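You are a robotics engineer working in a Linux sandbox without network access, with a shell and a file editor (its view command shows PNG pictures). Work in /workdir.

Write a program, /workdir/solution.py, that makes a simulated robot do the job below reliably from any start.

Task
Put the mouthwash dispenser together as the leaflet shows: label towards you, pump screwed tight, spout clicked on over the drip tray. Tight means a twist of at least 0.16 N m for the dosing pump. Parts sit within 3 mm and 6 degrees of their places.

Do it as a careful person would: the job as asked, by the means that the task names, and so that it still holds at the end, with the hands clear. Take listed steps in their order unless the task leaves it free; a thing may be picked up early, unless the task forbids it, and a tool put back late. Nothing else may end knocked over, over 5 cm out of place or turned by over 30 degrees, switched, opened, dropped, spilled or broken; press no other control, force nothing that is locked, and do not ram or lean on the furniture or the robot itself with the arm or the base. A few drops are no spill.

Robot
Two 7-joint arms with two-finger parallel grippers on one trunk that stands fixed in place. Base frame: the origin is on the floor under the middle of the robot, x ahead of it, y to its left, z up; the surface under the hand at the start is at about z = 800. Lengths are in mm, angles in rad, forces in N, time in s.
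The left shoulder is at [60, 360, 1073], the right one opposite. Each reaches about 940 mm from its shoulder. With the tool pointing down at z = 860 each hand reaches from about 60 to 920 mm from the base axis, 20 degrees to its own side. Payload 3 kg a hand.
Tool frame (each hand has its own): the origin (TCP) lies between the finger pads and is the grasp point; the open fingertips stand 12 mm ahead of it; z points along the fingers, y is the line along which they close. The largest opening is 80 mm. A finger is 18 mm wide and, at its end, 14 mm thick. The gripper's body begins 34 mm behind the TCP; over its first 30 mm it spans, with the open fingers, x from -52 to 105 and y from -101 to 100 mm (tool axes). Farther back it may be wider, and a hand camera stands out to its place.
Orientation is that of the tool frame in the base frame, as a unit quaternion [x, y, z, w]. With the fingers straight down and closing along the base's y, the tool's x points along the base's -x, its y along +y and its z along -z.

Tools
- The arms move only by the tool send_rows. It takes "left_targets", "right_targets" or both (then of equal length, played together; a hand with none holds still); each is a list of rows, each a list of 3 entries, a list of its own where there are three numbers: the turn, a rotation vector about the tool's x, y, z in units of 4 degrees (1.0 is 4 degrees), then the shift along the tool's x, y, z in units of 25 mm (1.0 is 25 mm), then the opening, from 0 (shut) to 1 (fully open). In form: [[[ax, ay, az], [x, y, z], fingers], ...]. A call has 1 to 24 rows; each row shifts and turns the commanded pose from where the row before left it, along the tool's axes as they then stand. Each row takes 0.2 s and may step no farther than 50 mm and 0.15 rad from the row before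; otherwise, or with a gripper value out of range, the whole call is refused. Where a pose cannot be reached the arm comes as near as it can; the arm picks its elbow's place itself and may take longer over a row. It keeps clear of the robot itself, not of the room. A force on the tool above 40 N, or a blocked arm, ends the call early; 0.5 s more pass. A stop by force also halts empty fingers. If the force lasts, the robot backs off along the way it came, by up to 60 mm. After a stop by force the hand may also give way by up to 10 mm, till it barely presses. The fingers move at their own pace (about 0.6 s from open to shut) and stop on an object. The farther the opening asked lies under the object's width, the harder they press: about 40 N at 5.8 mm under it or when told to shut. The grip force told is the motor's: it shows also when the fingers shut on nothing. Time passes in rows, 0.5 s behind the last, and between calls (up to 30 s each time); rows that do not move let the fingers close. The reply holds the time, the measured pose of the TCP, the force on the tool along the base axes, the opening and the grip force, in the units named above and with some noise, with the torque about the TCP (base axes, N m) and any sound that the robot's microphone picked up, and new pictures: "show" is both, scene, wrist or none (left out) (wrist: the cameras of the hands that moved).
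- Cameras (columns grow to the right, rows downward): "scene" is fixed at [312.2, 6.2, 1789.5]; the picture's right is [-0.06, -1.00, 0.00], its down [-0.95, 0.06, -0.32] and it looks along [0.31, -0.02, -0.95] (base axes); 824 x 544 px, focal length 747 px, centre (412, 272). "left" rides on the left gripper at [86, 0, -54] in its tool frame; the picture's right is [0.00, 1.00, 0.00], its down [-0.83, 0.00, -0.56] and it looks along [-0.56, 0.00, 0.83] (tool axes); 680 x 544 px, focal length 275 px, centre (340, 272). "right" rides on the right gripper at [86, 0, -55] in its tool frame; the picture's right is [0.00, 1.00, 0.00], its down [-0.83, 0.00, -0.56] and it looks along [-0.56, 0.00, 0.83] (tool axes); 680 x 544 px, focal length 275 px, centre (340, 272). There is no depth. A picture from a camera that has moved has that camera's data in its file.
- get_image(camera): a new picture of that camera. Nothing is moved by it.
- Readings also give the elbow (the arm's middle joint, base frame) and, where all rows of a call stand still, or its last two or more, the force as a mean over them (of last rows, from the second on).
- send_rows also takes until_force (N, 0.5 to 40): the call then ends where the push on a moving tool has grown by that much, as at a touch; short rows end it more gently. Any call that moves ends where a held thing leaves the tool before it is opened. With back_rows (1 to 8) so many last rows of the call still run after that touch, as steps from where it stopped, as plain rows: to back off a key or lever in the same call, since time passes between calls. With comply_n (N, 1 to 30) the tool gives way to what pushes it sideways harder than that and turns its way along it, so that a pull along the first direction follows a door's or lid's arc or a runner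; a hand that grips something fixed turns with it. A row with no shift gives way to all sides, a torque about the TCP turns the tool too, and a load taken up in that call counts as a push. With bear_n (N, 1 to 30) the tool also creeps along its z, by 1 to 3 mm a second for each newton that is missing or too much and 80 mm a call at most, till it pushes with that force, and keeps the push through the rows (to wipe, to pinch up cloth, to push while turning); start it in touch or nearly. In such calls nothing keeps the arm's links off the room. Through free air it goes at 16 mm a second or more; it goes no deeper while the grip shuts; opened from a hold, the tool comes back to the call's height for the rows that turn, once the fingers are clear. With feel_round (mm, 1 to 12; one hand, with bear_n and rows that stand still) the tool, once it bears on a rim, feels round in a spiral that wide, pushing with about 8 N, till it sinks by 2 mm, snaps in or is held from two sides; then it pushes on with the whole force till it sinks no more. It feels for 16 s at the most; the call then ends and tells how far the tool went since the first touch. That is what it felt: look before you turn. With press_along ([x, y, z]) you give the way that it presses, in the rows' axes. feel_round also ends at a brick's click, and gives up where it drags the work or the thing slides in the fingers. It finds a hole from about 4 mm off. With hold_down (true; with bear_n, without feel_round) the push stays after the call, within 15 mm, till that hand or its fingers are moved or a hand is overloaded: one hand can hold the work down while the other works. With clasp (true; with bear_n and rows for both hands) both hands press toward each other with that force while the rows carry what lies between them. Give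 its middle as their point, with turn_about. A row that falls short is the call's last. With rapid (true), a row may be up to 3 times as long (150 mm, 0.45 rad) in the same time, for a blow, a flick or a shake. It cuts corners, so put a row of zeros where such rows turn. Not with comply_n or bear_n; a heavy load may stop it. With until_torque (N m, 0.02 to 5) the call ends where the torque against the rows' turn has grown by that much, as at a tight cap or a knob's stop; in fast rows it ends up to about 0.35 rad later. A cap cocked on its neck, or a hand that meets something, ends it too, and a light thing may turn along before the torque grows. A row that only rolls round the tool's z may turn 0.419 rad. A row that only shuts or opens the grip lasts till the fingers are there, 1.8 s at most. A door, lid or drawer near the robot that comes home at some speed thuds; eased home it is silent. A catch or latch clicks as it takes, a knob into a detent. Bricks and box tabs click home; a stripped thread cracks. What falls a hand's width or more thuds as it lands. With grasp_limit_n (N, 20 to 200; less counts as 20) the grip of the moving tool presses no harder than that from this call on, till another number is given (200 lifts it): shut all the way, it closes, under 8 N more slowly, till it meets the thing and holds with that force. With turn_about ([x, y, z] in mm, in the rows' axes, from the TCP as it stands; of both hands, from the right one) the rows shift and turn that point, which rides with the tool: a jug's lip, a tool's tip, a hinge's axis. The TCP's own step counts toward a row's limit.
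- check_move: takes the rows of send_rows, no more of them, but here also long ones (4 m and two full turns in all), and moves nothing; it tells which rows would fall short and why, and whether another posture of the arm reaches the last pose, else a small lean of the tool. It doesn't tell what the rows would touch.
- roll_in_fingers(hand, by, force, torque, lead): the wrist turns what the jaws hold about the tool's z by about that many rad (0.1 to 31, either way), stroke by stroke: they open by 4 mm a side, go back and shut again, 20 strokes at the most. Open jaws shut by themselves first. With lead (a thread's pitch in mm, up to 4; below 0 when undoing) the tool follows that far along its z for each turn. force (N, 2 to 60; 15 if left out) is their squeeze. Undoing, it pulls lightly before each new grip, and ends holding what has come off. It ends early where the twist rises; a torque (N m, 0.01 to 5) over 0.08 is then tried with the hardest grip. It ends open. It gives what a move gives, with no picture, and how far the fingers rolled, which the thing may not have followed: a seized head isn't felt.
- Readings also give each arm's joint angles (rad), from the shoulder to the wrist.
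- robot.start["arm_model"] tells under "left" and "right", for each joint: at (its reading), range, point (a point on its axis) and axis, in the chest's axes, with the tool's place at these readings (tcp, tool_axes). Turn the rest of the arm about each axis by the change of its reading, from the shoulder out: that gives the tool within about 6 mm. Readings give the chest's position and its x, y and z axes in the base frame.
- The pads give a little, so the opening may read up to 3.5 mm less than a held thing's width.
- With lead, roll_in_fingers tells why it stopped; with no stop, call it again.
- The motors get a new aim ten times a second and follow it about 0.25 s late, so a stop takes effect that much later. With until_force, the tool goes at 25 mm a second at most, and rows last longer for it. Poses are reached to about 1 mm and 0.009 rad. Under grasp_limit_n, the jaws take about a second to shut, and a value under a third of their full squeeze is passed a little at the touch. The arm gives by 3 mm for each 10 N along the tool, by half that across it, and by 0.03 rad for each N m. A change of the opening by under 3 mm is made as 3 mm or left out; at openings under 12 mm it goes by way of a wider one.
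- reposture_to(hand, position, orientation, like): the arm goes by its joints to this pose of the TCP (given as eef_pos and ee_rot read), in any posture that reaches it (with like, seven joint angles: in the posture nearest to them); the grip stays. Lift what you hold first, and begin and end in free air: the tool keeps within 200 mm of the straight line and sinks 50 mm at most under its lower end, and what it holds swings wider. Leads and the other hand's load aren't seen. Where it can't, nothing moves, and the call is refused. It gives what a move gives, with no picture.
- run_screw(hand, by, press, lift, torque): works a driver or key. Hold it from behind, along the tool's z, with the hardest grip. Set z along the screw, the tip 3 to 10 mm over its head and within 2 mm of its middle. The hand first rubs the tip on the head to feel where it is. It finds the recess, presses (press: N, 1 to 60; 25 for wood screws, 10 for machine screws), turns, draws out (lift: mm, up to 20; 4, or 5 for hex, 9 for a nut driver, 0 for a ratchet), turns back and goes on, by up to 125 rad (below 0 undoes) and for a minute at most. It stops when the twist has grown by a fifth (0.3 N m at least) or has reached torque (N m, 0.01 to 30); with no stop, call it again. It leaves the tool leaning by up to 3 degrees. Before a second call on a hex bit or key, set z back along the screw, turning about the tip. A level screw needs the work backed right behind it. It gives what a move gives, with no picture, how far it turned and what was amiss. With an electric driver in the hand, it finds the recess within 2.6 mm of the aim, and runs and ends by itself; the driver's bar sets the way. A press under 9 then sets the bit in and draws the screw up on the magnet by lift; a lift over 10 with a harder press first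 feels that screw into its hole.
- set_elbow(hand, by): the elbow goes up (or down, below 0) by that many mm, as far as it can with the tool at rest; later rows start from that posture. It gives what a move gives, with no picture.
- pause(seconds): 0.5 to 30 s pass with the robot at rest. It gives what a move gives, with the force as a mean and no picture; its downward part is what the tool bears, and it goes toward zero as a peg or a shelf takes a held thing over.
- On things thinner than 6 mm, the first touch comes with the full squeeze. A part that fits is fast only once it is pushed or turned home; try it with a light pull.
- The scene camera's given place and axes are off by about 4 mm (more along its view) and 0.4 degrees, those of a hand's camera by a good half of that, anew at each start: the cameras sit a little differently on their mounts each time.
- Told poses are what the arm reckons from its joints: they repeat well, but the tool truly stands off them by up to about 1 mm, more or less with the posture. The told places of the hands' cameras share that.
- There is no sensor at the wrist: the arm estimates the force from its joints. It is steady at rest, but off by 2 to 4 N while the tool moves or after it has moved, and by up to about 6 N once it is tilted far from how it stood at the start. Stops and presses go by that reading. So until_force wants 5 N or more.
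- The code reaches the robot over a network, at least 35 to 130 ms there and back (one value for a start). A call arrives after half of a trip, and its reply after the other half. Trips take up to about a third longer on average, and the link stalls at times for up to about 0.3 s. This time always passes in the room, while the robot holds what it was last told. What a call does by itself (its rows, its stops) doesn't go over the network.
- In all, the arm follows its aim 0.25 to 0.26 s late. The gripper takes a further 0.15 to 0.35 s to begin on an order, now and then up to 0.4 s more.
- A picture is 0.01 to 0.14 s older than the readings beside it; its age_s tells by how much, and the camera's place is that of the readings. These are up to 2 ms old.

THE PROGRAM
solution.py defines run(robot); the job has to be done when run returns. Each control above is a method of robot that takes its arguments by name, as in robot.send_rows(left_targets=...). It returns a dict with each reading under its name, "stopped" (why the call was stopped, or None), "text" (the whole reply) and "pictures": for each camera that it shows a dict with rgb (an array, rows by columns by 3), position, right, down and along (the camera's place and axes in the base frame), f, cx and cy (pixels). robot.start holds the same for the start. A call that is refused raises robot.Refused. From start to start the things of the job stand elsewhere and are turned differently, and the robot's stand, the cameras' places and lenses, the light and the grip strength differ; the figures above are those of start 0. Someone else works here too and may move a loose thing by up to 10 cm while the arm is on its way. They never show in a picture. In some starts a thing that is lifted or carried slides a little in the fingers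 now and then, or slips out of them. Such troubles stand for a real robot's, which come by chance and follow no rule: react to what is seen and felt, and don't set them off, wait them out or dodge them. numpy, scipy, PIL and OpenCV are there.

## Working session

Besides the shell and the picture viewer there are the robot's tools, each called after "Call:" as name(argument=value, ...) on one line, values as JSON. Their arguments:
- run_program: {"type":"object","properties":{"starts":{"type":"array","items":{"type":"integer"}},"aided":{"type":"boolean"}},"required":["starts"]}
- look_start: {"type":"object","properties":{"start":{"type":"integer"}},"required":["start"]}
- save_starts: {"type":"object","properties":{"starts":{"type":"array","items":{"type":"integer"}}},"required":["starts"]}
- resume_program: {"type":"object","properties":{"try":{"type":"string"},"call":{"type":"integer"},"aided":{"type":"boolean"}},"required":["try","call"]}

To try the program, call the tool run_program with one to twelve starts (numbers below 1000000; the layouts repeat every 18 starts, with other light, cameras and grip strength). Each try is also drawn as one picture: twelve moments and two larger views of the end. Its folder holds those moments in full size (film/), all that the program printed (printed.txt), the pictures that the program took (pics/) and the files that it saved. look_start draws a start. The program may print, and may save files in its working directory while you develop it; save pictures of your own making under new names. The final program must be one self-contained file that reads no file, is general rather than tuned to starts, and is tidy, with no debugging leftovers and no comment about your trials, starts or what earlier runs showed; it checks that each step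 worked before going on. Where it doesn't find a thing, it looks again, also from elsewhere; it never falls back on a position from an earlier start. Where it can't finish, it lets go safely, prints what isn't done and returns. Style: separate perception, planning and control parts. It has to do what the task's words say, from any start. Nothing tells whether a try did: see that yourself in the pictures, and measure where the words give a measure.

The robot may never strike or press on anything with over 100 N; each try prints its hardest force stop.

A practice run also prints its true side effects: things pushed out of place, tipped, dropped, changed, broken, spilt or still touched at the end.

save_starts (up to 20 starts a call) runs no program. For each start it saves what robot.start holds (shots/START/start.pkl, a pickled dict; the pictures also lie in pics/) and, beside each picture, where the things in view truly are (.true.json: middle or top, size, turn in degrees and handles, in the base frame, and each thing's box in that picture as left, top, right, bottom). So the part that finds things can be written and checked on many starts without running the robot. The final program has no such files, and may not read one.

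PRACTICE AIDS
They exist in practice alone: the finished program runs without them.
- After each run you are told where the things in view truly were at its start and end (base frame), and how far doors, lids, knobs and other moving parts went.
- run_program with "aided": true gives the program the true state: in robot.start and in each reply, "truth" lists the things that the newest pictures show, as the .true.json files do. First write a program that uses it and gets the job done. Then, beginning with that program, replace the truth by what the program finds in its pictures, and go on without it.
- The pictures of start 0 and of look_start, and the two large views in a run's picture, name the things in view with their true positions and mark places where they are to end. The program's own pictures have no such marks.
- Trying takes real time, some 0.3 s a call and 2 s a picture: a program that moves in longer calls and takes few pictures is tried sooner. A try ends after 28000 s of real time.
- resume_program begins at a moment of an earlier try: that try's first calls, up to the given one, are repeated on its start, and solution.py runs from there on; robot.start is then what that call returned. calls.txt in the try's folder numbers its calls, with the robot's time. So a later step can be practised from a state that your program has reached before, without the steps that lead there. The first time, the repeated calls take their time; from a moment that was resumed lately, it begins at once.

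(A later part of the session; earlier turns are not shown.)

Call:
run_program(starts=[60,61,62,63,64,65,66,67,68,69,70,71], aided=true)

```text
start 60: the program ran to its end; ended at 1131 s after 552 calls; force stops 0; side effects: none; picture: runs/021_start60/film.png
truly, at the start (base frame, mm): drip tray middle [451.0, -46.0, 819.0], turned -91.0 degrees; drip grate middle [690.0, -206.0, 820.0], turned 77.0 degrees; square mouthwash bottle middle [658.0, 37.0, 865.0], turned -32.0 degrees; dosing pump middle [565.0, -316.0, 822.0], turned 174.0 degrees; pump spout middle [681.0, -306.0, 818.0], turned 127.0 degrees; dispenser stand middle [550.0, -60.0, 830.0], turned -90.0 degrees; grey work board middle [590.0, -60.0, 857.0], turned -90.0 degrees; cleaning check card middle [580.0, -540.0, 800.0], turned -88.0 degrees; check stamp middle [750.0, -460.0, 834.0], turned -90.0 degrees
truly, at the end (base frame, mm): drip tray middle [551.0, -97.0, 834.0], turned -90.0 degrees; drip grate middle [551.0, -97.0, 849.0], turned -90.0 degrees; square mouthwash bottle middle [352.0, -148.0, 826.0], turned -87.0 degrees; dosing pump middle [565.0, -316.0, 822.0], turned 174.0 degrees; pump spout middle [681.0, -306.0, 818.0], turned 127.0 degrees; mug middle [650.0, 470.0, 847.0], turned 0.0 degrees; cleaning check card middle [580.0, -540.0, 800.0], turned -88.0 degrees
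truly, parts that move: bathroom cleaner spray trigger turns from 0 (shut) to 20 (open) degrees: -0 at the start, -0 to -0 on the way, -0 at the end
123 INJECTED drop of tray at [447.6 -64.1 887.4]
127 Setback: the left hand was stopped: injected.
132 Setback: the tray slipped out of the jaws.
213 INJECTED drop of grate at [ 628.5 -152.1  886.7]
217 Setback: the right hand was stopped: injected.
220 Setback: the grate slipped out of the jaws.
319 INJECTED drop of bottle at [550.  -23.6 946.3]
322 Setback: the left hand was stopped: injected.
325 Setback: the bottle slid in the jaws.
332 Setback: the left hand fell short by 7 mm.
342 Setback: the left hand was stopped: stopped in row 12 (left hand): the held thing left the tool; the commanded pose is now the measured one.
346 Setback: the bottle slipped out of the jaws.
630 Setback: the tray is not in sight.
864 Setback: the tray is not in sight.
1105 Setback: the tray is not in sight.
1131 Not done: the tray is not in its place; the grate is not in its place; the bottle is not in its place; the pump is not in its place; the spout is not in its place; the pump is not tight; the spout is not clicked on.
1131 real 2348 s

start 61: the program ran to its end; ended at 558 s after 319 calls; force stops 0; side effects: none; picture: runs/021_start61/film.png
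truly, at the start (base frame, mm): drip tray middle [636.0, 155.0, 820.0], turned -176.0 degrees; drip grate middle [629.0, -224.0, 826.0], turned 69.0 degrees; square mouthwash bottle middle [841.0, 21.0, 865.0], turned 11.0 degrees; dosing pump middle [742.0, -269.0, 822.0], turned 93.0 degrees; pump spout middle [664.0, -314.0, 818.0], turned -168.0 degrees; dispenser stand middle [700.0, -60.0, 830.0], turned -90.0 degrees; grey work board middle [740.0, -60.0, 857.0], turned -90.0 degrees; measuring jug middle [970.0, 270.0, 872.0], turned 140.0 degrees; dispenser leaflet middle [983.0, -60.0, 933.0], turned -90.0 degrees; mug middle [800.0, 470.0, 847.0], turned 0.0 degrees
truly, at the end (base frame, mm): drip tray middle [701.0, -95.0, 834.0], turned -180.0 degrees; drip grate middle [700.0, -95.0, 849.0], turned -90.0 degrees; square mouthwash bottle middle [833.0, 122.0, 835.0], turned -101.0 degrees; dosing pump middle [742.0, -269.0, 822.0], turned 93.0 degrees; pump spout middle [664.0, -314.0, 818.0], turned -168.0 degrees
truly, parts that move: glass cleaner spray trigger turns from 0 (shut) to 20 (open) degrees: -0 at the start, -0 to -0 on the way, -0 at the end; bathroom cleaner spray trigger turns from 0 (shut) to 20 (open) degrees: -0 at the start, -0 to -0 on the way, -0 at the end
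93 INJECTED drop of tray at [661.6  58.6 911.4]
97 Setback: the right hand was stopped: injected.
101 Setback: the tray slipped out of the jaws.
184 INJECTED drop of grate at [ 624.6 -192.1  900.5]
188 Setback: the right hand was stopped: injected.
192 Setback: the grate slipped out of the jaws.
285 INJECTED drop of bottle at [728.2  -0.8 968.9]
289 Setback: the left hand was stopped: injected.
294 Setback: the bottle slipped out of the jaws.
354 Setback: the left hand was stopped: stopped in row 9 (left hand): the held thing left the tool; the commanded pose is now the measured one.
358 Setback: the bottle slipped out of the jaws.
404 Setback: the bottle's label is not in sight.
453 Setback: the bottle's label is not in sight.
503 Setback: the bottle's label is not in sight.
552 Setback: the bottle's label is not in sight.
558 Not done: the bottle is not in its place; the pump is not in its place; the spout is not in its place; the pump is not tight; the spout is not clicked on.
558 real 1085 s

start 62: the program ran to its end; ended at 784 s after 406 calls; force stops 0; side effects: none; picture: runs/021_start62/film.png
truly, at the start (base frame, mm): drip tray middle [647.0, 129.0, 820.0], turned -122.0 degrees; drip grate middle [698.0, -142.0, 825.0], turned 15.0 degrees; square mouthwash bottle middle [752.0, 120.0, 865.0], turned -72.0 degrees; dosing pump middle [623.0, -148.0, 822.0], turned 74.0 degrees; pump spout middle [829.0, 96.0, 818.0], turned 81.0 degrees; dispenser stand middle [700.0, -10.0, 830.0], turned -90.0 degrees; grey work board middle [740.0, -10.0, 857.0], turned -90.0 degrees; mug middle [800.0, 520.0, 847.0], turned 0.0 degrees; glass cleaner spray trigger middle [963.0, 465.0, 1025.0], turned to -0.0 degrees (shut 0.0, open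 20.0); cleaning check card middle [730.0, -490.0, 800.0], turned -88.0 degrees; measuring jug middle [970.0, 320.0, 872.0], turned 140.0 degrees
truly, at the end (base frame, mm): drip tray middle [700.0, -46.0, 834.0], turned -180.0 degrees; drip grate middle [700.0, -46.0, 849.0], turned -89.0 degrees; square mouthwash bottle middle [700.0, 26.0, 879.0], turned -89.0 degrees; dosing pump middle [700.0, 26.0, 896.0], turned 179.0 degrees; pump spout middle [700.0, -1.0, 959.0], turned -90.0 degrees
truly, parts that move: glass cleaner spray trigger turns from 0 (shut) to 20 (open) degrees: -0 at the start, -0 to -0 on the way, -0 at the end
119 INJECTED drop of tray at [665.1  70.3 911.9]
122 Setback: the left hand was stopped: injected.
126 Setback: the tray slipped out of the jaws.
200 INJECTED drop of grate at [ 679.1 -100.3  915.7]
204 Setback: the left hand was stopped: injected.
208 Setback: the grate slipped out of the jaws.
335 INJECTED drop of bottle at [740.1  96.7 970.7]
337 Setback: the left hand was stopped: injected.
342 Setback: the bottle slipped out of the jaws.
420 INJECTED drop of pump at [ 676.7  -86.3 1006.2]
426 Setback: the right hand was stopped: injected.
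430 Setback: the pump slipped out of the jaws.
622 INJECTED drop of spout at [ 718.9   48.5 1016.7]
627 Setback: the left hand was stopped: injected.
632 Setback: the spout slipped out of the jaws.
704 HAND OVER spout [ 616.7 -138.2  960.7] head -7 lean 92 [ 619.8 -157.8  961.4] head -82 lean 88
784 The dispenser is put together.
784 real 1624 s

start 63: the program ran to its end; ended at 1048 s after 485 calls; force stops 0; side effects: none; picture: runs/021_start63/film.png
truly, at the start (base frame, mm): drip tray middle [551.0, 195.0, 819.0], turned -16.0 degrees; drip grate middle [636.0, -97.0, 825.0], turned 94.0 degrees; square mouthwash bottle middle [771.0, 81.0, 865.0], turned 3.0 degrees; dosing pump middle [688.0, -208.0, 822.0], turned -21.0 degrees; pump spout middle [701.0, 209.0, 818.0], turned -150.0 degrees; dispenser stand middle [650.0, 40.0, 830.0], turned -90.0 degrees; grey work board middle [690.0, 40.0, 857.0], turned -90.0 degrees; cleaning check card middle [680.0, -440.0, 800.0], turned -88.0 degrees; check stamp middle [850.0, -360.0, 834.0], turned -90.0 degrees
truly, at the end (base frame, mm): drip tray middle [650.0, 4.0, 834.0], turned 90.0 degrees; drip grate middle [650.0, 4.0, 849.0], turned -90.0 degrees; square mouthwash bottle middle [588.0, 75.0, 857.0], turned -85.0 degrees; dosing pump middle [688.0, -208.0, 822.0], turned -21.0 degrees; pump spout middle [701.0, 209.0, 818.0], turned -150.0 degrees; cleaning check card middle [680.0, -440.0, 800.0], turned -88.0 degrees
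truly, parts that move: glass cleaner spray trigger turns from 0 (shut) to 20 (open) degrees: -0 at the start, -0 to -0 on the way, -0 at the end
93 INJECTED drop of tray at [649.3   3.7 861.9]
103 Setback: the left hand was stopped: injected.
107 Setback: the tray slipped out of the jaws.
149 INJECTED drop of grate at [614.1 -88.2 900.9]
151 Setback: the left hand was stopped: injected.
155 Setback: the grate slipped out of the jaws.
233 INJECTED drop of bottle at [650.2  75.8 946.1]
241 Setback: the left hand was stopped: injected.
243 Setback: the bottle slid in the jaws.
250 Setback: the left hand was stopped: stopped in row 6 (left hand): the held thing left the tool; the commanded pose is now the measured one.
253 Setback: the bottle slipped out of the jaws.
477 Setback: the bottle is not in sight.
558 Setback: the bottle is not where it was.
777 Setback: the bottle is not in sight.
1024 Setback: the bottle is not in sight.
1048 Not done: the bottle is not in its place; the pump is not in its place; the spout is not in its place; the pump is not tight; the spout is not clicked on.
1048 real 2173 s

start 64: the program ran to its end; ended at 809 s after 387 calls; force stops 0; side effects: none; picture: runs/021_start64/film.png
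truly, at the start (base frame, mm): drip tray middle [797.0, 264.0, 820.0], turned 107.0 degrees; drip grate middle [599.0, 87.0, 819.0], turned 65.0 degrees; square mouthwash bottle middle [829.0, 163.0, 865.0], turned 125.0 degrees; dosing pump middle [680.0, -167.0, 826.0], turned 85.0 degrees; pump spout middle [772.0, -38.0, 818.0], turned 179.0 degrees; cleaning check card middle [730.0, -390.0, 800.0], turned -88.0 degrees; check stamp middle [900.0, -310.0, 834.0], turned -90.0 degrees; dispenser stand middle [700.0, 90.0, 830.0], turned -90.0 degrees; grey work board middle [740.0, 90.0, 857.0], turned -90.0 degrees; new toilet roll middle [1010.0, -220.0, 857.0], turned 0.0 degrees
truly, at the end (base frame, mm): drip tray middle [700.0, 54.0, 834.0], turned 89.0 degrees; drip grate middle [701.0, 54.0, 849.0], turned -90.0 degrees; square mouthwash bottle middle [700.0, 126.0, 879.0], turned -89.0 degrees; dosing pump middle [700.0, 126.0, 896.0], turned -15.0 degrees; pump spout middle [699.0, 99.0, 959.0], turned -91.0 degrees
truly, parts that move: glass cleaner spray trigger turns from 0 (shut) to 20 (open) degrees: -0 at the start, -0 to -0 on the way, -0 at the end; ink pad lid turns from 0 (shut) to 180 (open) degrees: 180 at the start, 180 to 180 on the way, 180 at the end
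92 INJECTED drop of tray at [698.9  54.2 863.4]
98 Setback: the left hand was stopped: injected.
102 Setback: the tray slipped out of the jaws.
153 INJECTED drop of grate at [721.1  54.9 900.6]
161 Setback: the right hand was stopped: injected.
166 Setback: the grate slipped out of the jaws.
209 INJECTED drop of bottle at [798.7 148.1 977.3]
212 Setback: the left hand was stopped: injected.
216 Setback: the bottle slipped out of the jaws.
281 Setback: the jaws missed the bottle.
394 INJECTED drop of pump at [664.4 -67.2 959.7]
397 Setback: the right hand was stopped: injected.
401 Setback: the pump slipped out of the jaws.
648 INJECTED drop of spout at [734.   42.9 984.2]
652 Setback: the right hand was stopped: injected.
657 Setback: the spout slipped out of the jaws.
725 HAND OVER spout [622.8 -60.  960.8] head 101 lean 90 [618.7 -40.2 960.5] head 12 lean 90
808 The dispenser is put together.
808 real 1576 s

start 65: the program ran to its end; ended at 733 s after 367 calls; force stops 0; side effects: none; picture: runs/021_start65/film.png
truly, at the start (base frame, mm): drip tray middle [580.0, 185.0, 819.0], turned 131.0 degrees; drip grate middle [779.0, -14.0, 820.0], turned 99.0 degrees; square mouthwash bottle middle [632.0, 17.0, 865.0], turned -151.0 degrees; dosing pump middle [801.0, -89.0, 826.0], turned -137.0 degrees; pump spout middle [675.0, -280.0, 818.0], turned 124.0 degrees; glass cleaner spray trigger middle [913.0, 365.0, 1025.0], turned to -0.0 degrees (shut 0.0, open 20.0); dispenser stand middle [650.0, -110.0, 830.0], turned -90.0 degrees; mug middle [750.0, 420.0, 847.0], turned 0.0 degrees; measuring jug middle [920.0, 220.0, 872.0], turned 140.0 degrees; bathroom cleaner spray trigger middle [873.0, 485.0, 1025.0], turned to -0.0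 degrees (shut 0.0, open 20.0); grey work board middle [690.0, -110.0, 857.0], turned -90.0 degrees; glass cleaner spray middle [950.0, 365.0, 935.0], turned 0.0 degrees
truly, at the end (base frame, mm): drip tray middle [651.0, -146.0, 834.0], turned 0.0 degrees; drip grate middle [650.0, -146.0, 849.0], turned -90.0 degrees; square mouthwash bottle middle [650.0, -74.0, 879.0], turned -89.0 degrees; dosing pump middle [650.0, -74.0, 896.0], turned 150.0 degrees; pump spout middle [650.0, -102.0, 959.0], turned -91.0 degrees; mug middle [750.0, 420.0, 847.0], turned 0.0 degrees
truly, parts that move: glass cleaner spray trigger turns from 0 (shut) to 20 (open) degrees: -0 at the start, -0 to -0 on the way, -0 at the end; bathroom cleaner spray trigger turns from 0 (shut) to 20 (open) degrees: -0 at the start, -0 to -0 on the way, -0 at the end; ink pad lid turns from 0 (shut) to 180 (open) degrees: 180 at the start, 180 to 180 on the way, 180 at the end
119 INJECTED drop of tray at [ 581.7 -145.3  898.6]
125 Setback: the left hand was stopped: injected.
129 Setback: the tray slipped out of the jaws.
213 INJECTED drop of grate at [734.1 -53.9 900.7]
217 Setback: the right hand was stopped: injected.
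221 Setback: the grate slipped out of the jaws.
352 INJECTED drop of pump at [ 758.6 -123.2  918.9]
360 Setback: the right hand was stopped: injected.
364 Setback: the pump slipped out of the jaws.
575 INJECTED drop of spout at [ 661.2 -189.7  981.2]
580 Setback: the right hand was stopped: injected.
584 Setback: the spout slipped out of the jaws.
657 HAND OVER spout [ 573.4 -118.7  959.1] head -78 lean 90 [569.2 -99.3 959.1] head 12 lean 90
733 The dispenser is put together.
733 real 1479 s

start 66: the program ran to its end; ended at 583 s after 312 calls; force stops 0; side effects: none; picture: runs/021_start66/film.png
truly, at the start (base frame, mm): drip tray middle [670.0, 53.0, 820.0], turned -71.0 degrees; drip grate middle [683.0, -408.0, 818.0], turned -79.0 degrees; square mouthwash bottle middle [673.0, -44.0, 865.0], turned 10.0 degrees; dosing pump middle [513.0, -315.0, 824.0], turned 75.0 degrees; pump spout middle [572.0, 101.0, 818.0], turned -166.0 degrees; glass cleaner spray trigger middle [813.0, 365.0, 1025.0], turned to -0.0 degrees (shut 0.0, open 20.0); measuring jug middle [820.0, 220.0, 872.0], turned 140.0 degrees; cleaning check card middle [580.0, -590.0, 800.0], turned -88.0 degrees; check stamp middle [750.0, -510.0, 834.0], turned -90.0 degrees; bathroom cleaner spray trigger middle [773.0, 485.0, 1025.0], turned to -0.0 degrees (shut 0.0, open 20.0); glass cleaner spray middle [850.0, 365.0, 935.0], turned 0.0 degrees; mug middle [650.0, 420.0, 847.0], turned 0.0 degrees; new toilet roll middle [860.0, -420.0, 857.0], turned 0.0 degrees; dispenser stand middle [550.0, -110.0, 830.0], turned -90.0 degrees; grey work board middle [590.0, -110.0, 857.0], turned -90.0 degrees; dispenser leaflet middle [833.0, -110.0, 933.0], turned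 -90.0 degrees
truly, at the end (base frame, mm): drip tray middle [551.0, -146.0, 834.0], turned 0.0 degrees; drip grate middle [551.0, -146.0, 849.0], turned -90.0 degrees; square mouthwash bottle middle [551.0, -74.0, 879.0], turned -90.0 degrees; dosing pump middle [347.0, -56.0, 813.0], turned -119.0 degrees; pump spout middle [572.0, 101.0, 818.0], turned -166.0 degrees; mug middle [650.0, 420.0, 847.0], turned 0.0 degrees; cleaning check card middle [580.0, -590.0, 800.0], turned -88.0 degrees; sponge middle [620.0, 620.0, 816.0]; dispenser stand middle [550.0, -110.0, 830.0], turned -90.0 degrees
truly, parts that move: glass cleaner spray trigger turns from 0 (shut) to 20 (open) degrees: -0 at the start, -0 to -0 on the way, -0 at the end; bathroom cleaner spray trigger turns from 0 (shut) to 20 (open) degrees: -0 at the start, -0 to -0 on the way, -0 at the end; ink pad lid turns from 0 (shut) to 180 (open) degrees: 180 at the start, 180 to 180 on the way, 180 at the end
120 INJECTED drop of tray at [ 552.1 -142.4  913.6]
124 Setback: the left hand was stopped: injected.
129 Setback: the tray slipped out of the jaws.
216 INJECTED drop of grate at [ 539.  -304.5  914.5]
220 Setback: the right hand was stopped: injected.
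224 Setback: the grate slipped out of the jaws.
256 Setback: the grate is not where it was.
286 Setback: the right hand was stopped: stopped in row 23 (right hand): the held thing left the tool; the commanded pose is now the measured one.
290 Setback: the grate slipped out of the jaws.
370 INJECTED drop of bottle at [550.6 -73.9 970.7]
376 Setback: the left hand was stopped: injected.
380 Setback: the bottle slipped out of the jaws.
511 INJECTED drop of pump at [ 511.8 -228.6  980. ]
515 Setback: the right hand was stopped: injected.
519 Setback: the pump slipped out of the jaws.
571 Setback: the right hand was stopped: stopped in row 19 (right hand): the held thing left the tool; the commanded pose is now the measured one.
583 Not done: the pump is not in its place; the spout is not in its place; the pump is not tight; the spout is not clicked on.
583 real 1127 s

start 67: the program ran to its end; ended at 669 s after 350 calls; force stops 0; side effects: none; picture: runs/021_start67/film.png
truly, at the start (base frame, mm): drip tray middle [551.0, 187.0, 819.0], turned -146.0 degrees; drip grate middle [641.0, -65.0, 820.0], turned -173.0 degrees; square mouthwash bottle middle [644.0, 115.0, 865.0], turned -119.0 degrees; dosing pump middle [454.0, -122.0, 819.0], turned 138.0 degrees; pump spout middle [694.0, -261.0, 818.0], turned -80.0 degrees; glass cleaner spray trigger middle [813.0, 365.0, 1025.0], turned to -0.0 degrees (shut 0.0, open 20.0); measuring jug middle [820.0, 220.0, 872.0], turned 140.0 degrees; dispenser stand middle [550.0, -110.0, 830.0], turned -90.0 degrees; grey work board middle [590.0, -110.0, 857.0], turned -90.0 degrees; bathroom cleaner spray trigger middle [773.0, 485.0, 1025.0], turned to -0.0 degrees (shut 0.0, open 20.0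); dispenser leaflet middle [833.0, -110.0, 933.0], turned -90.0 degrees; glass cleaner spray middle [850.0, 365.0, 935.0], turned 0.0 degrees; check stamp middle [750.0, -510.0, 834.0], turned -90.0 degrees; mug middle [650.0, 420.0, 847.0], turned 0.0 degrees; new toilet roll middle [860.0, -420.0, 857.0], turned 0.0 degrees; cleaning check card middle [580.0, -590.0, 800.0], turned -88.0 degrees
truly, at the end (base frame, mm): drip tray middle [549.0, -146.0, 834.0], turned -90.0 degrees; drip grate middle [549.0, -146.0, 849.0], turned -89.0 degrees; square mouthwash bottle middle [551.0, -73.0, 879.0], turned -90.0 degrees; dosing pump middle [551.0, -73.0, 896.0], turned -165.0 degrees; pump spout middle [550.0, -101.0, 959.0], turned -90.0 degrees; mug middle [650.0, 420.0, 847.0], turned 0.0 degrees; cleaning check card middle [580.0, -590.0, 800.0], turned -88.0 degrees; sponge middle [620.0, 620.0, 816.0]; dispenser stand middle [550.0, -110.0, 830.0], turned -90.0 degrees
truly, parts that move: glass cleaner spray trigger turns from 0 (shut) to 20 (open) degrees: -0 at the start, -0 to -0 on the way, -0 at the end; bathroom cleaner spray trigger turns from 0 (shut) to 20 (open) degrees: -0 at the start, -0 to -0 on the way, -0 at the end
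93 INJECTED drop of tray at [ 549.4 -146.9  910.7]
99 Setback: the left hand was stopped: injected.
103 Setback: the tray slipped out of the jaws.
201 INJECTED drop of grate at [ 569.1 -145.7  874.2]
206 Setback: the left hand was stopped: injected.
210 Setback: the grate slipped out of the jaws.
262 INJECTED drop of bottle at [643.  114.5 971.2]
264 Setback: the left hand was stopped: injected.
268 Setback: the bottle slipped out of the jaws.
359 INJECTED drop of pump at [457.7  12.5 869.6]
365 Setback: the left hand was stopped: injected.
369 Setback: the pump slipped out of the jaws.
578 INJECTED drop of spout at [549.5 -73.5 987.1]
582 Setback: the right hand was stopped: injected.
586 Setback: the spout slipped out of the jaws.
669 The dispenser is put together.
669 real 1267 s

start 68: the program ran to its end; ended at 872 s after 431 calls; force stops 0; side effects: none; picture: runs/021_start68/film.png
truly, at the start (base frame, mm): drip tray middle [761.0, 176.0, 820.0], turned -123.0 degrees; drip grate middle [793.0, 16.0, 820.0], turned 175.0 degrees; square mouthwash bottle middle [662.0, 260.0, 865.0], turned 59.0 degrees; dosing pump middle [803.0, -306.0, 819.0], turned -136.0 degrees; pump spout middle [806.0, -57.0, 818.0], turned 14.0 degrees; dispenser stand middle [700.0, -10.0, 830.0], turned -90.0 degrees; grey work board middle [740.0, -10.0, 857.0], turned -90.0 degrees; check stamp middle [900.0, -410.0, 834.0], turned -90.0 degrees; dispenser leaflet middle [983.0, -10.0, 933.0], turned -90.0 degrees; cleaning check card middle [730.0, -490.0, 800.0], turned -88.0 degrees; new toilet roll middle [1010.0, -320.0, 857.0], turned 0.0 degrees; mug middle [800.0, 520.0, 847.0], turned 0.0 degrees
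truly, at the end (base frame, mm): drip tray middle [700.0, -46.0, 834.0], turned 90.0 degrees; drip grate middle [700.0, -46.0, 849.0], turned -90.0 degrees; square mouthwash bottle middle [700.0, 26.0, 879.0], turned -90.0 degrees; dosing pump middle [700.0, 26.0, 896.0], turned 179.0 degrees; pump spout middle [535.0, -119.0, 809.0], turned -1.0 degrees
truly, parts that move: glass cleaner spray trigger turns from 0 (shut) to 20 (open) degrees: -0 at the start, -0 to -0 on the way, -0 at the end; ink pad lid turns from 0 (shut) to 180 (open) degrees: 180 at the start, 180 to 180 on the way, 180 at the end; bathroom cleaner spray trigger turns from 0 (shut) to 20 (open) degrees: -0 at the start, -0 to -0 on the way, -0 at the end
233 INJECTED drop of tray at [711.9  -0.6 912.8]
238 Setback: the left hand was stopped: injected.
243 Setback: the tray slipped out of the jaws.
320 Setback: the grate is not where it was.
374 INJECTED drop of grate at [772.7  24.9 915.1]
379 Setback: the right hand was stopped: injected.
383 Setback: the grate slipped out of the jaws.
440 Setback: the left hand was stopped: stopped in row 10 (left hand): the held thing left the tool; the commanded pose is now the measured one.
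443 Setback: the grate slipped out of the jaws.
521 INJECTED drop of bottle at [697.6  46.  971.2]
528 Setback: the left hand was stopped: injected.
532 Setback: the bottle slipped out of the jaws.
632 INJECTED drop of pump at [ 526.1 -111.2  833.3]
637 Setback: the right hand was stopped: injected.
641 Setback: the pump slipped out of the jaws.
859 INJECTED drop of spout at [ 500.6 -119.5  835. ]
861 Setback: the left hand was stopped: injected.
872 Not done: the spout is not in its place; the spout is not clicked on.
872 real 1775 s

start 69: the program ran to its end; ended at 905 s after 413 calls; force stops 1, the hardest at 40 N; side effects: none; picture: runs/021_start69/film.png
truly, at the start (base frame, mm): drip tray middle [782.0, 114.0, 820.0], turned 73.0 degrees; drip grate middle [578.0, -134.0, 820.0], turned -86.0 degrees; square mouthwash bottle middle [779.0, 4.0, 865.0], turned 128.0 degrees; dosing pump middle [810.0, -324.0, 813.0], turned -68.0 degrees; pump spout middle [677.0, -257.0, 818.0], turned -104.0 degrees; dispenser stand middle [650.0, -10.0, 830.0], turned -90.0 degrees; grey work board middle [690.0, -10.0, 857.0], turned -90.0 degrees; cleaning check card middle [680.0, -490.0, 800.0], turned -88.0 degrees
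truly, at the end (base frame, mm): drip tray middle [650.0, -46.0, 834.0], turned -90.0 degrees; drip grate middle [650.0, -46.0, 849.0], turned -89.0 degrees; square mouthwash bottle middle [650.0, 26.0, 879.0], turned -89.0 degrees; dosing pump middle [650.0, 26.0, 896.0], turned -175.0 degrees; pump spout middle [643.0, 116.0, 820.0], turned -51.0 degrees; cleaning check card middle [680.0, -490.0, 800.0], turned -88.0 degrees; mug middle [750.0, 520.0, 847.0], turned 0.0 degrees
truly, parts that move: glass cleaner spray trigger turns from 0 (shut) to 20 (open) degrees: -0 at the start, -0 to -0 on the way, -0 at the end; ink pad lid turns from 0 (shut) to 180 (open) degrees: 180 at the start, 180 to 180 on the way, 180 at the end
159 INJECTED drop of tray at [658.1  24.6 909.5]
164 Setback: the left hand was stopped: injected.
168 Setback: the tray slipped out of the jaws.
230 HAND OVER tray [577.4 147.7 914.6] head -119 lean 72 [564.1 114.4 904.4] head 159 lean 35
289 Setback: the grate is not where it was.
342 INJECTED drop of grate at [670.8 -47.3 877.2]
345 Setback: the right hand was stopped: injected.
349 Setback: the grate slipped out of the jaws.
394 INJECTED drop of bottle at [750.1   9.7 971.2]
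397 Setback: the right hand was stopped: injected.
401 Setback: the bottle slipped out of the jaws.
485 HAND OVER bottle [ 572.8 -163.7  888.3] head 94 lean 54 [ 568.3 -136.3  930. ] head -89 lean 35
548 INJECTED drop of pump at [ 568.2 -160.9  999.1]
556 Setback: the right hand was stopped: injected.
561 Setback: the pump slipped out of the jaws.
803 INJECTED drop of spout at [649.9  27.7 988.8]
810 Setback: the right hand was stopped: injected.
814 Setback: the spout slipped out of the jaws.
872 HAND OVER spout [562.6 125.5 988.1] head 76 lean 85 [577.9 135.4 931.3] head -121 lean 80
896 Setback: the left hand was stopped: stopped in row 6 (left hand): the held thing left the tool; the commanded pose is now the measured one.
900 Setback: the left hand was stopped: stopped in row 15 (left hand): the force on the tool passed its limit at 40 N (the readings are from after the stop); the commanded pose is now the measured one.
904 Not done: the spout is not in its place; the spout is not clicked on.
904 real 1888 s

start 70: the program ran to its end; ended at 608 s after 273 calls; force stops 0; side effects: none; picture: runs/021_start70/film.png
truly, at the start (base frame, mm): drip tray middle [700.0, 170.0, 820.0], turned -93.0 degrees; drip grate middle [749.0, -248.0, 826.0], turned 50.0 degrees; square mouthwash bottle middle [789.0, 110.0, 865.0], turned 83.0 degrees; dosing pump middle [670.0, -315.0, 817.0], turned 7.0 degrees; pump spout middle [807.0, -372.0, 818.0], turned -44.0 degrees; dispenser stand middle [750.0, -110.0, 830.0], turned -90.0 degrees; grey work board middle [790.0, -110.0, 857.0], turned -90.0 degrees; cleaning check card middle [780.0, -590.0, 800.0], turned -88.0 degrees
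truly, at the end (base frame, mm): drip tray middle [751.0, -127.0, 834.0], turned 0.0 degrees; drip grate middle [720.0, -182.0, 830.0], turned -4.0 degrees; square mouthwash bottle middle [789.0, 111.0, 865.0], turned 83.0 degrees; dosing pump middle [671.0, -315.0, 817.0], turned 14.0 degrees; pump spout middle [807.0, -371.0, 818.0], turned -44.0 degrees
truly, parts that move: glass cleaner spray trigger turns from 0 (shut) to 20 (open) degrees: -0 at the start, -0 to -0 on the way, -0 at the end
118 INJECTED drop of tray at [ 749.2 -145.9  866.2]
126 Setback: the right hand was stopped: injected.
130 Setback: the tray slipped out of the jaws.
197 INJECTED drop of grate at [ 761.8 -164.4  899.1]
203 Setback: the right hand was stopped: injected.
207 Setback: the grate slipped out of the jaws.
270 Setback: the jaws missed the grate.
336 Setback: the jaws missed the grate.
357 Setback: no hand can get at the grate.
396 Setback: no hand can get at the grate.
436 Setback: no hand can get at the grate.
509 Setback: the jaws missed the grate.
568 Setback: the jaws missed the grate.
585 Setback: no hand can get at the grate.
608 Not done: the grate is not in its place; the bottle is not in its place; the pump is not in its place; the spout is not in its place; the pump is not tight; the spout is not clicked on.
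608 real 1299 s

start 71: the program ran to its end; ended at 1070 s after 469 calls; force stops 0; side effects: none; picture: runs/021_start71/film.png
truly, at the start (base frame, mm): drip tray middle [545.0, 142.0, 818.0], turned -33.0 degrees; drip grate middle [557.0, -35.0, 820.0], turned -104.0 degrees; square mouthwash bottle middle [673.0, 319.0, 865.0], turned 18.0 degrees; dosing pump middle [740.0, 198.0, 822.0], turned 156.0 degrees; pump spout middle [793.0, 6.0, 818.0], turned -105.0 degrees; dispenser stand middle [650.0, 90.0, 830.0], turned -90.0 degrees; grey work board middle [690.0, 90.0, 857.0], turned -90.0 degrees; glass cleaner spray trigger middle [913.0, 565.0, 1025.0], turned to -0.0 degrees (shut 0.0, open 20.0); cleaning check card middle [680.0, -390.0, 800.0], turned -88.0 degrees; measuring jug middle [920.0, 420.0, 872.0], turned 140.0 degrees; mug middle [750.0, 620.0, 847.0], turned 0.0 degrees; check stamp middle [850.0, -310.0, 834.0], turned -90.0 degrees
truly, at the end (base frame, mm): drip tray middle [649.0, 54.0, 834.0], turned 0.0 degrees; drip grate middle [649.0, 55.0, 849.0], turned -90.0 degrees; square mouthwash bottle middle [651.0, 126.0, 879.0], turned -90.0 degrees; dosing pump middle [651.0, 126.0, 896.0], turned 144.0 degrees; pump spout middle [651.0, 99.0, 959.0], turned -90.0 degrees; cleaning check card middle [680.0, -390.0, 800.0], turned -88.0 degrees
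truly, parts that move: glass cleaner spray trigger turns from 0 (shut) to 20 (open) degrees: -0 at the start, -0 to -0 on the way, -0 at the end; bathroom cleaner spray trigger turns from 0 (shut) to 20 (open) degrees: -0 at the start, -0 to -0 on the way, -0 at the end
125 INJECTED drop of tray at [650.7  54.2 861.8]
128 Setback: the left hand was stopped: injected.
132 Setback: the tray slipped out of the jaws.
201 INJECTED drop of bottle at [671.4 307.8 970.6]
204 Setback: the left hand was stopped: injected.
208 Setback: the bottle slipped out of the jaws.
261 Setback: the bottle is not where it was.
372 INJECTED drop of pump at [633.   98.8 987.5]
379 Setback: the left hand was stopped: injected.
383 Setback: the pump slipped out of the jaws.
727 INJECTED drop of spout at [652.1 128.3 991.6]
730 Setback: the left hand was stopped: injected.
734 Setback: the spout slipped out of the jaws.
965 Setback: the spout is not where it was.
990 HAND OVER spout [565.1 -68.9 931.4] head 108 lean 85 [575.3 -31.2 888.7] head -94 lean 52
1070 The dispenser is put together.
1070 real 2414 s
```

```bash
cd /workdir; t(){ awk -v a=$2 -v b=$3 '$1>=a && $1<=b' runs/021_start$1/trace.txt | cut -c1-200; }; t 60 310 400; echo; t 63 230 330; echo; t 69 860 905
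```

```text
  312    jaws 0 -> 51.2
  314   look 38 l [657.7  37.4 909.5] head 58 lean 0 | stand 0.85 [-0.3  0.2  0.1], bottle 0.75 [-0.2  0.2 -0.6]
  314    plan bottle 1 holds; lS 0.0(0.0 w51)
  318 SEAT bottle
  319   look 39 l [549.  -23.5 946.3] head 0 lean 0 | stand 0.71 [-0.3  0.2  0.1], tray 0.60, grate 0.84, bottle 0.73 [ 0.   0.3 -0.8]
  319 INJECTED drop of bottle at [550.  -23.6 946.3]
  322    stop: injected  [550.  -23.6 946.3] F [-0.6  0.4  0.4] w 65.0
  322 Setback: the left hand was stopped: injected.
  324    jaws 0 -> 25.6
  325 Setback: the bottle slid in the jaws.
  326   look 40 l [550.  -23.6 946.3] head -0 lean 1 | stand 0.71 [-0.1  0.3  0.1], tray 0.60, grate 0.84, bottle 0.48 [11.9  0.  29.5]
  326    plan bottle 1 holds; lS 1.0(0.0 w26)
  332 Setback: the left hand fell short by 7 mm.
  333   look 41 l [516.9 -25.2 950.1] head -1 lean 32 | stand? 0.19 [-4.1  0.3 -5.9], tray? 0.36 [-5.   1.4 -5.8], grate? 0.25 [-8.4  0.2 -5.9], bottle 0.46 [-8.  -0.5 22.7]
  333    plan bottle 1 holds; lS 0.8(0.0 w26)
  336 SEAT bottle
  337   look 42 l [523.3 -25.8 951.9] head 3 lean 28 | stand? 0.16 [-6.1  0.3 -6.9], tray? 0.36 [-7.   1.4 -6.8], grate? 0.26 [-10.4   0.2  -6.9], bottle 0.49 [-7.8  0.5 23.8]
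  337   look 43 l [523.3 -25.8 951.9] head 3 lean 28 | stand? 0.16 [-6.1  0.3 -6.9], tray? 0.36 [-7.   1.4 -6.8], grate? 0.26 [-10.4   0.2  -6.9], bottle 0.49 [-7.8  0.5 23.8]
  337 PUT ASIDE
  342    stop: the held thing left the tool; the commanded p  [ 352.  -170.2  924.4] F [-2.   1.2  0.4] w 0.0
  342 Setback: the left hand was stopped: stopped in row 12 (left hand): the held thing left the tool; the commanded pose is now the measured one.
  343    jaws 0 -> 0.0
  346 Setback: the bottle slipped out of the jaws.
  353   look 44 l [567.2 -24.9 961.9] head 65 lean 10 | stand? 0.45 [-1.1  0.3  0.1], tray? 0.37 [-1.   1.4  0.2], grate? 0.53 [-1.4  0.2  0.1]
  358   look 45 l [541.6 -61.3 967.8] head 0 lean 10 | stand? 0.44 [-1.1  0.3  0.1], tray? 0.47 [-1.   1.4  0.2], grate? 0.71 [-1.4  0.2  0.1]
  363   look 46 l [552.1 -75.  967.4] head -80 lean 0 | stand? 0.35 [-1.1  0.3  0.1], tray? 0.41 [-1.   1.4  0.2], grate? 0.66 [-1.4  0.2  0.1]
  363   find stand True [551.  -60.2 829.8] tilt 0 15s 0.54 -0.21 -0.61 -0.10 -0.37
  363    off seat bottle 1.2 0.0 1.5
  363   find bottle True [ 352.8 -147.1  825.4] tilt 91 9s 0.03 0.29 0.41 0.35 0.38 0.13 -0.30 0.04 0.83 0.83
  363    off seat tray 0.7 -1.3 2.5
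  363    off seat tray 4.3 11.1 11.3
  363    off seat tray 2.4 7.6 12.4
  363    off seat tray 2.1 9.2 171.0
  363    off seat tray 1.4 8.5 171.4
  363    off seat tray 1.7 8.9 170.2
  363   find tray False [550.3 -96.7 832.4] tilt 2 31s 0.41 0.21 0.08 -0.25 -0.03 0.06 0.33 0.06 0.23 0.17 0.15 -0.04 -0.05 0.21 -0.30 0.21
  400   look 47 l [567.5 -61.6 963.9] head 65 lean 10 | stand 0.71 [-0.1 -0.2 -0.3], tray? 0.41 [-0.7  0.3 -1.6], grate? 0.55 [-1.4  0.2  0.1]

  231    jaws 0 -> 51.2
  233   look 28 l [770.7  80.6 910.1] head -87 lean 0 | stand 0.60 [-0.3  0.   0. ], bottle 0.83 [-0.3 -0.2 -1.1]
  233    plan bottle 1 holds; lS 0.0(0.0 w51)
  233 INJECTED drop of bottle at [650.2  75.8 946.1]
  241    stop: injected  [650.2  75.8 946.1] F [ 1.8  0.9 -0.1] w 65.3
  241 Setback: the left hand was stopped: injected.
  242    jaws 0 -> 25.7
  243 Setback: the bottle slid in the jaws.
  244   look 29 l [650.2  75.8 946.1] head 180 lean 1 | stand 0.65 [-0.5  0.   0.1], tray 0.53, grate 0.76, bottle 0.52 [-10.    0.2  31.7]
  244    plan bottle 1 holds; lp 9.8(0.0 w26), lp 9.8(0.0 w26), lp 9.8(0.0 w26)
  250    stop: the held thing left the tool; the commanded p  [580.9   7.7 970.5] F [1.1 0.8 0.1] w 0.0
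  250 Setback: the left hand was stopped: stopped in row 6 (left hand): the held thing left the tool; the commanded pose is now the measured one.
  251    jaws 0 -> 0.0
  253 Setback: the bottle slipped out of the jaws.
  265   look 30 l [ 572.3   47.8 1000. ] head 80 lean 10 | bottle? 0.11 [-25.4 -65.7  12.4]
  271   look 31 l [ 554.2    6.6 1004. ] head 0 lean 10 | bottle? 0.07 [-25.4 -65.7  12.4]
  276   look 32 l [ 562.5   -7.  1004.1] head -80 lean 0 | bottle? 0.00 [-25.4 -65.7  12.4]
  276    off seat bottle 0.6 0.4 0.7
  276   find bottle False [599.4  72.1 888.5] tilt 13 27s 0.21 -0.09 0.34 -0.55 0.42 -0.09 -0.03 -0.29 -0.10 0.02 -0.77 0.03 0.04 -0.13 -0.44 0.02
  312   look 33 l [ 608.4  109.7 1018.1] head 80 lean 10 | bottle? 0.41 [11.4 -2.9 31.5]
  318   look 34 l [ 591.6   69.2 1024. ] head 0 lean 10 | bottle? 0.35 [11.4 -2.9 31.5]
  323   look 35 l [ 599.2   55.9 1023.5] head -80 lean 0 | bottle? 0.34 [11.4 -2.9 31.5]
  323    off seat bottle 1.5 1.4 2.8
  323   find bottle False [602.3  76.1 906.7] tilt 12 29s 0.23 0.36 0.00 0.11 -0.16 0.19 -0.11 0.23 -0.05 -0.72 -0.14 0.05 0.06 -0.14 -0.15 -0.04

  861    jaws 0 -> 9.2
  863   look 83 r [ 674.8 -175.2  847. ] head -42 lean 9 | stand 0.64 [0.1 0.2 0.4], tray 0.45, spout 0.73 [-0.  -0.2 -0.3]
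  863    plan spout 1 holds; rH 18.0(0.0 w9), rH 18.4(0.0 w9), rH 18.4(0.0 w9), rH 18.7(0.0 w9)
  872 HAND OVER spout [562.6 125.5 988.1] head 76 lean 85 [577.9 135.4 931.3] head -121 lean 80
  873   look 84 r [562.7 125.3 988.1] head 76 lean 85 | spout 0.68 [ 1.   0.2 -0.1]
  885    jaws 0 -> 28.7
  886    jaws 19 -> 19.1
  889   look 85 l [577.7 134.3 930.8] head -121 lean 80 | stand 0.74 [0.  0.2 0.2], bottle 0.61, pump 0.51, spout 0.75 [ 0.6  0.2 -0.4]
  889    plan spout 1 holds; lS 0.0(0.0 w29)
  896    stop: the held thing left the tool; the commanded p thud [ 587.4  119.9 1010.2] F [ 1.5 -2.   0.1] w 0.0
  896 Setback: the left hand was stopped: stopped in row 6 (left hand): the held thing left the tool; the commanded pose is now the measured one.
  896 PUT ASIDE
  900    stop: the force on the tool passed its limit at 40   [ 483.8 -106.   876.8] F [ 1.  -1.9 -0.3] w 0.0
  900 Setback: the left hand was stopped: stopped in row 15 (left hand): the force on the tool passed its limit at 40 N (the readings are from after the stop); the commanded pose is now the measured o
  904 Not done: the spout is not in its place; the spout is not clicked on.
  904 real 1888 s
```

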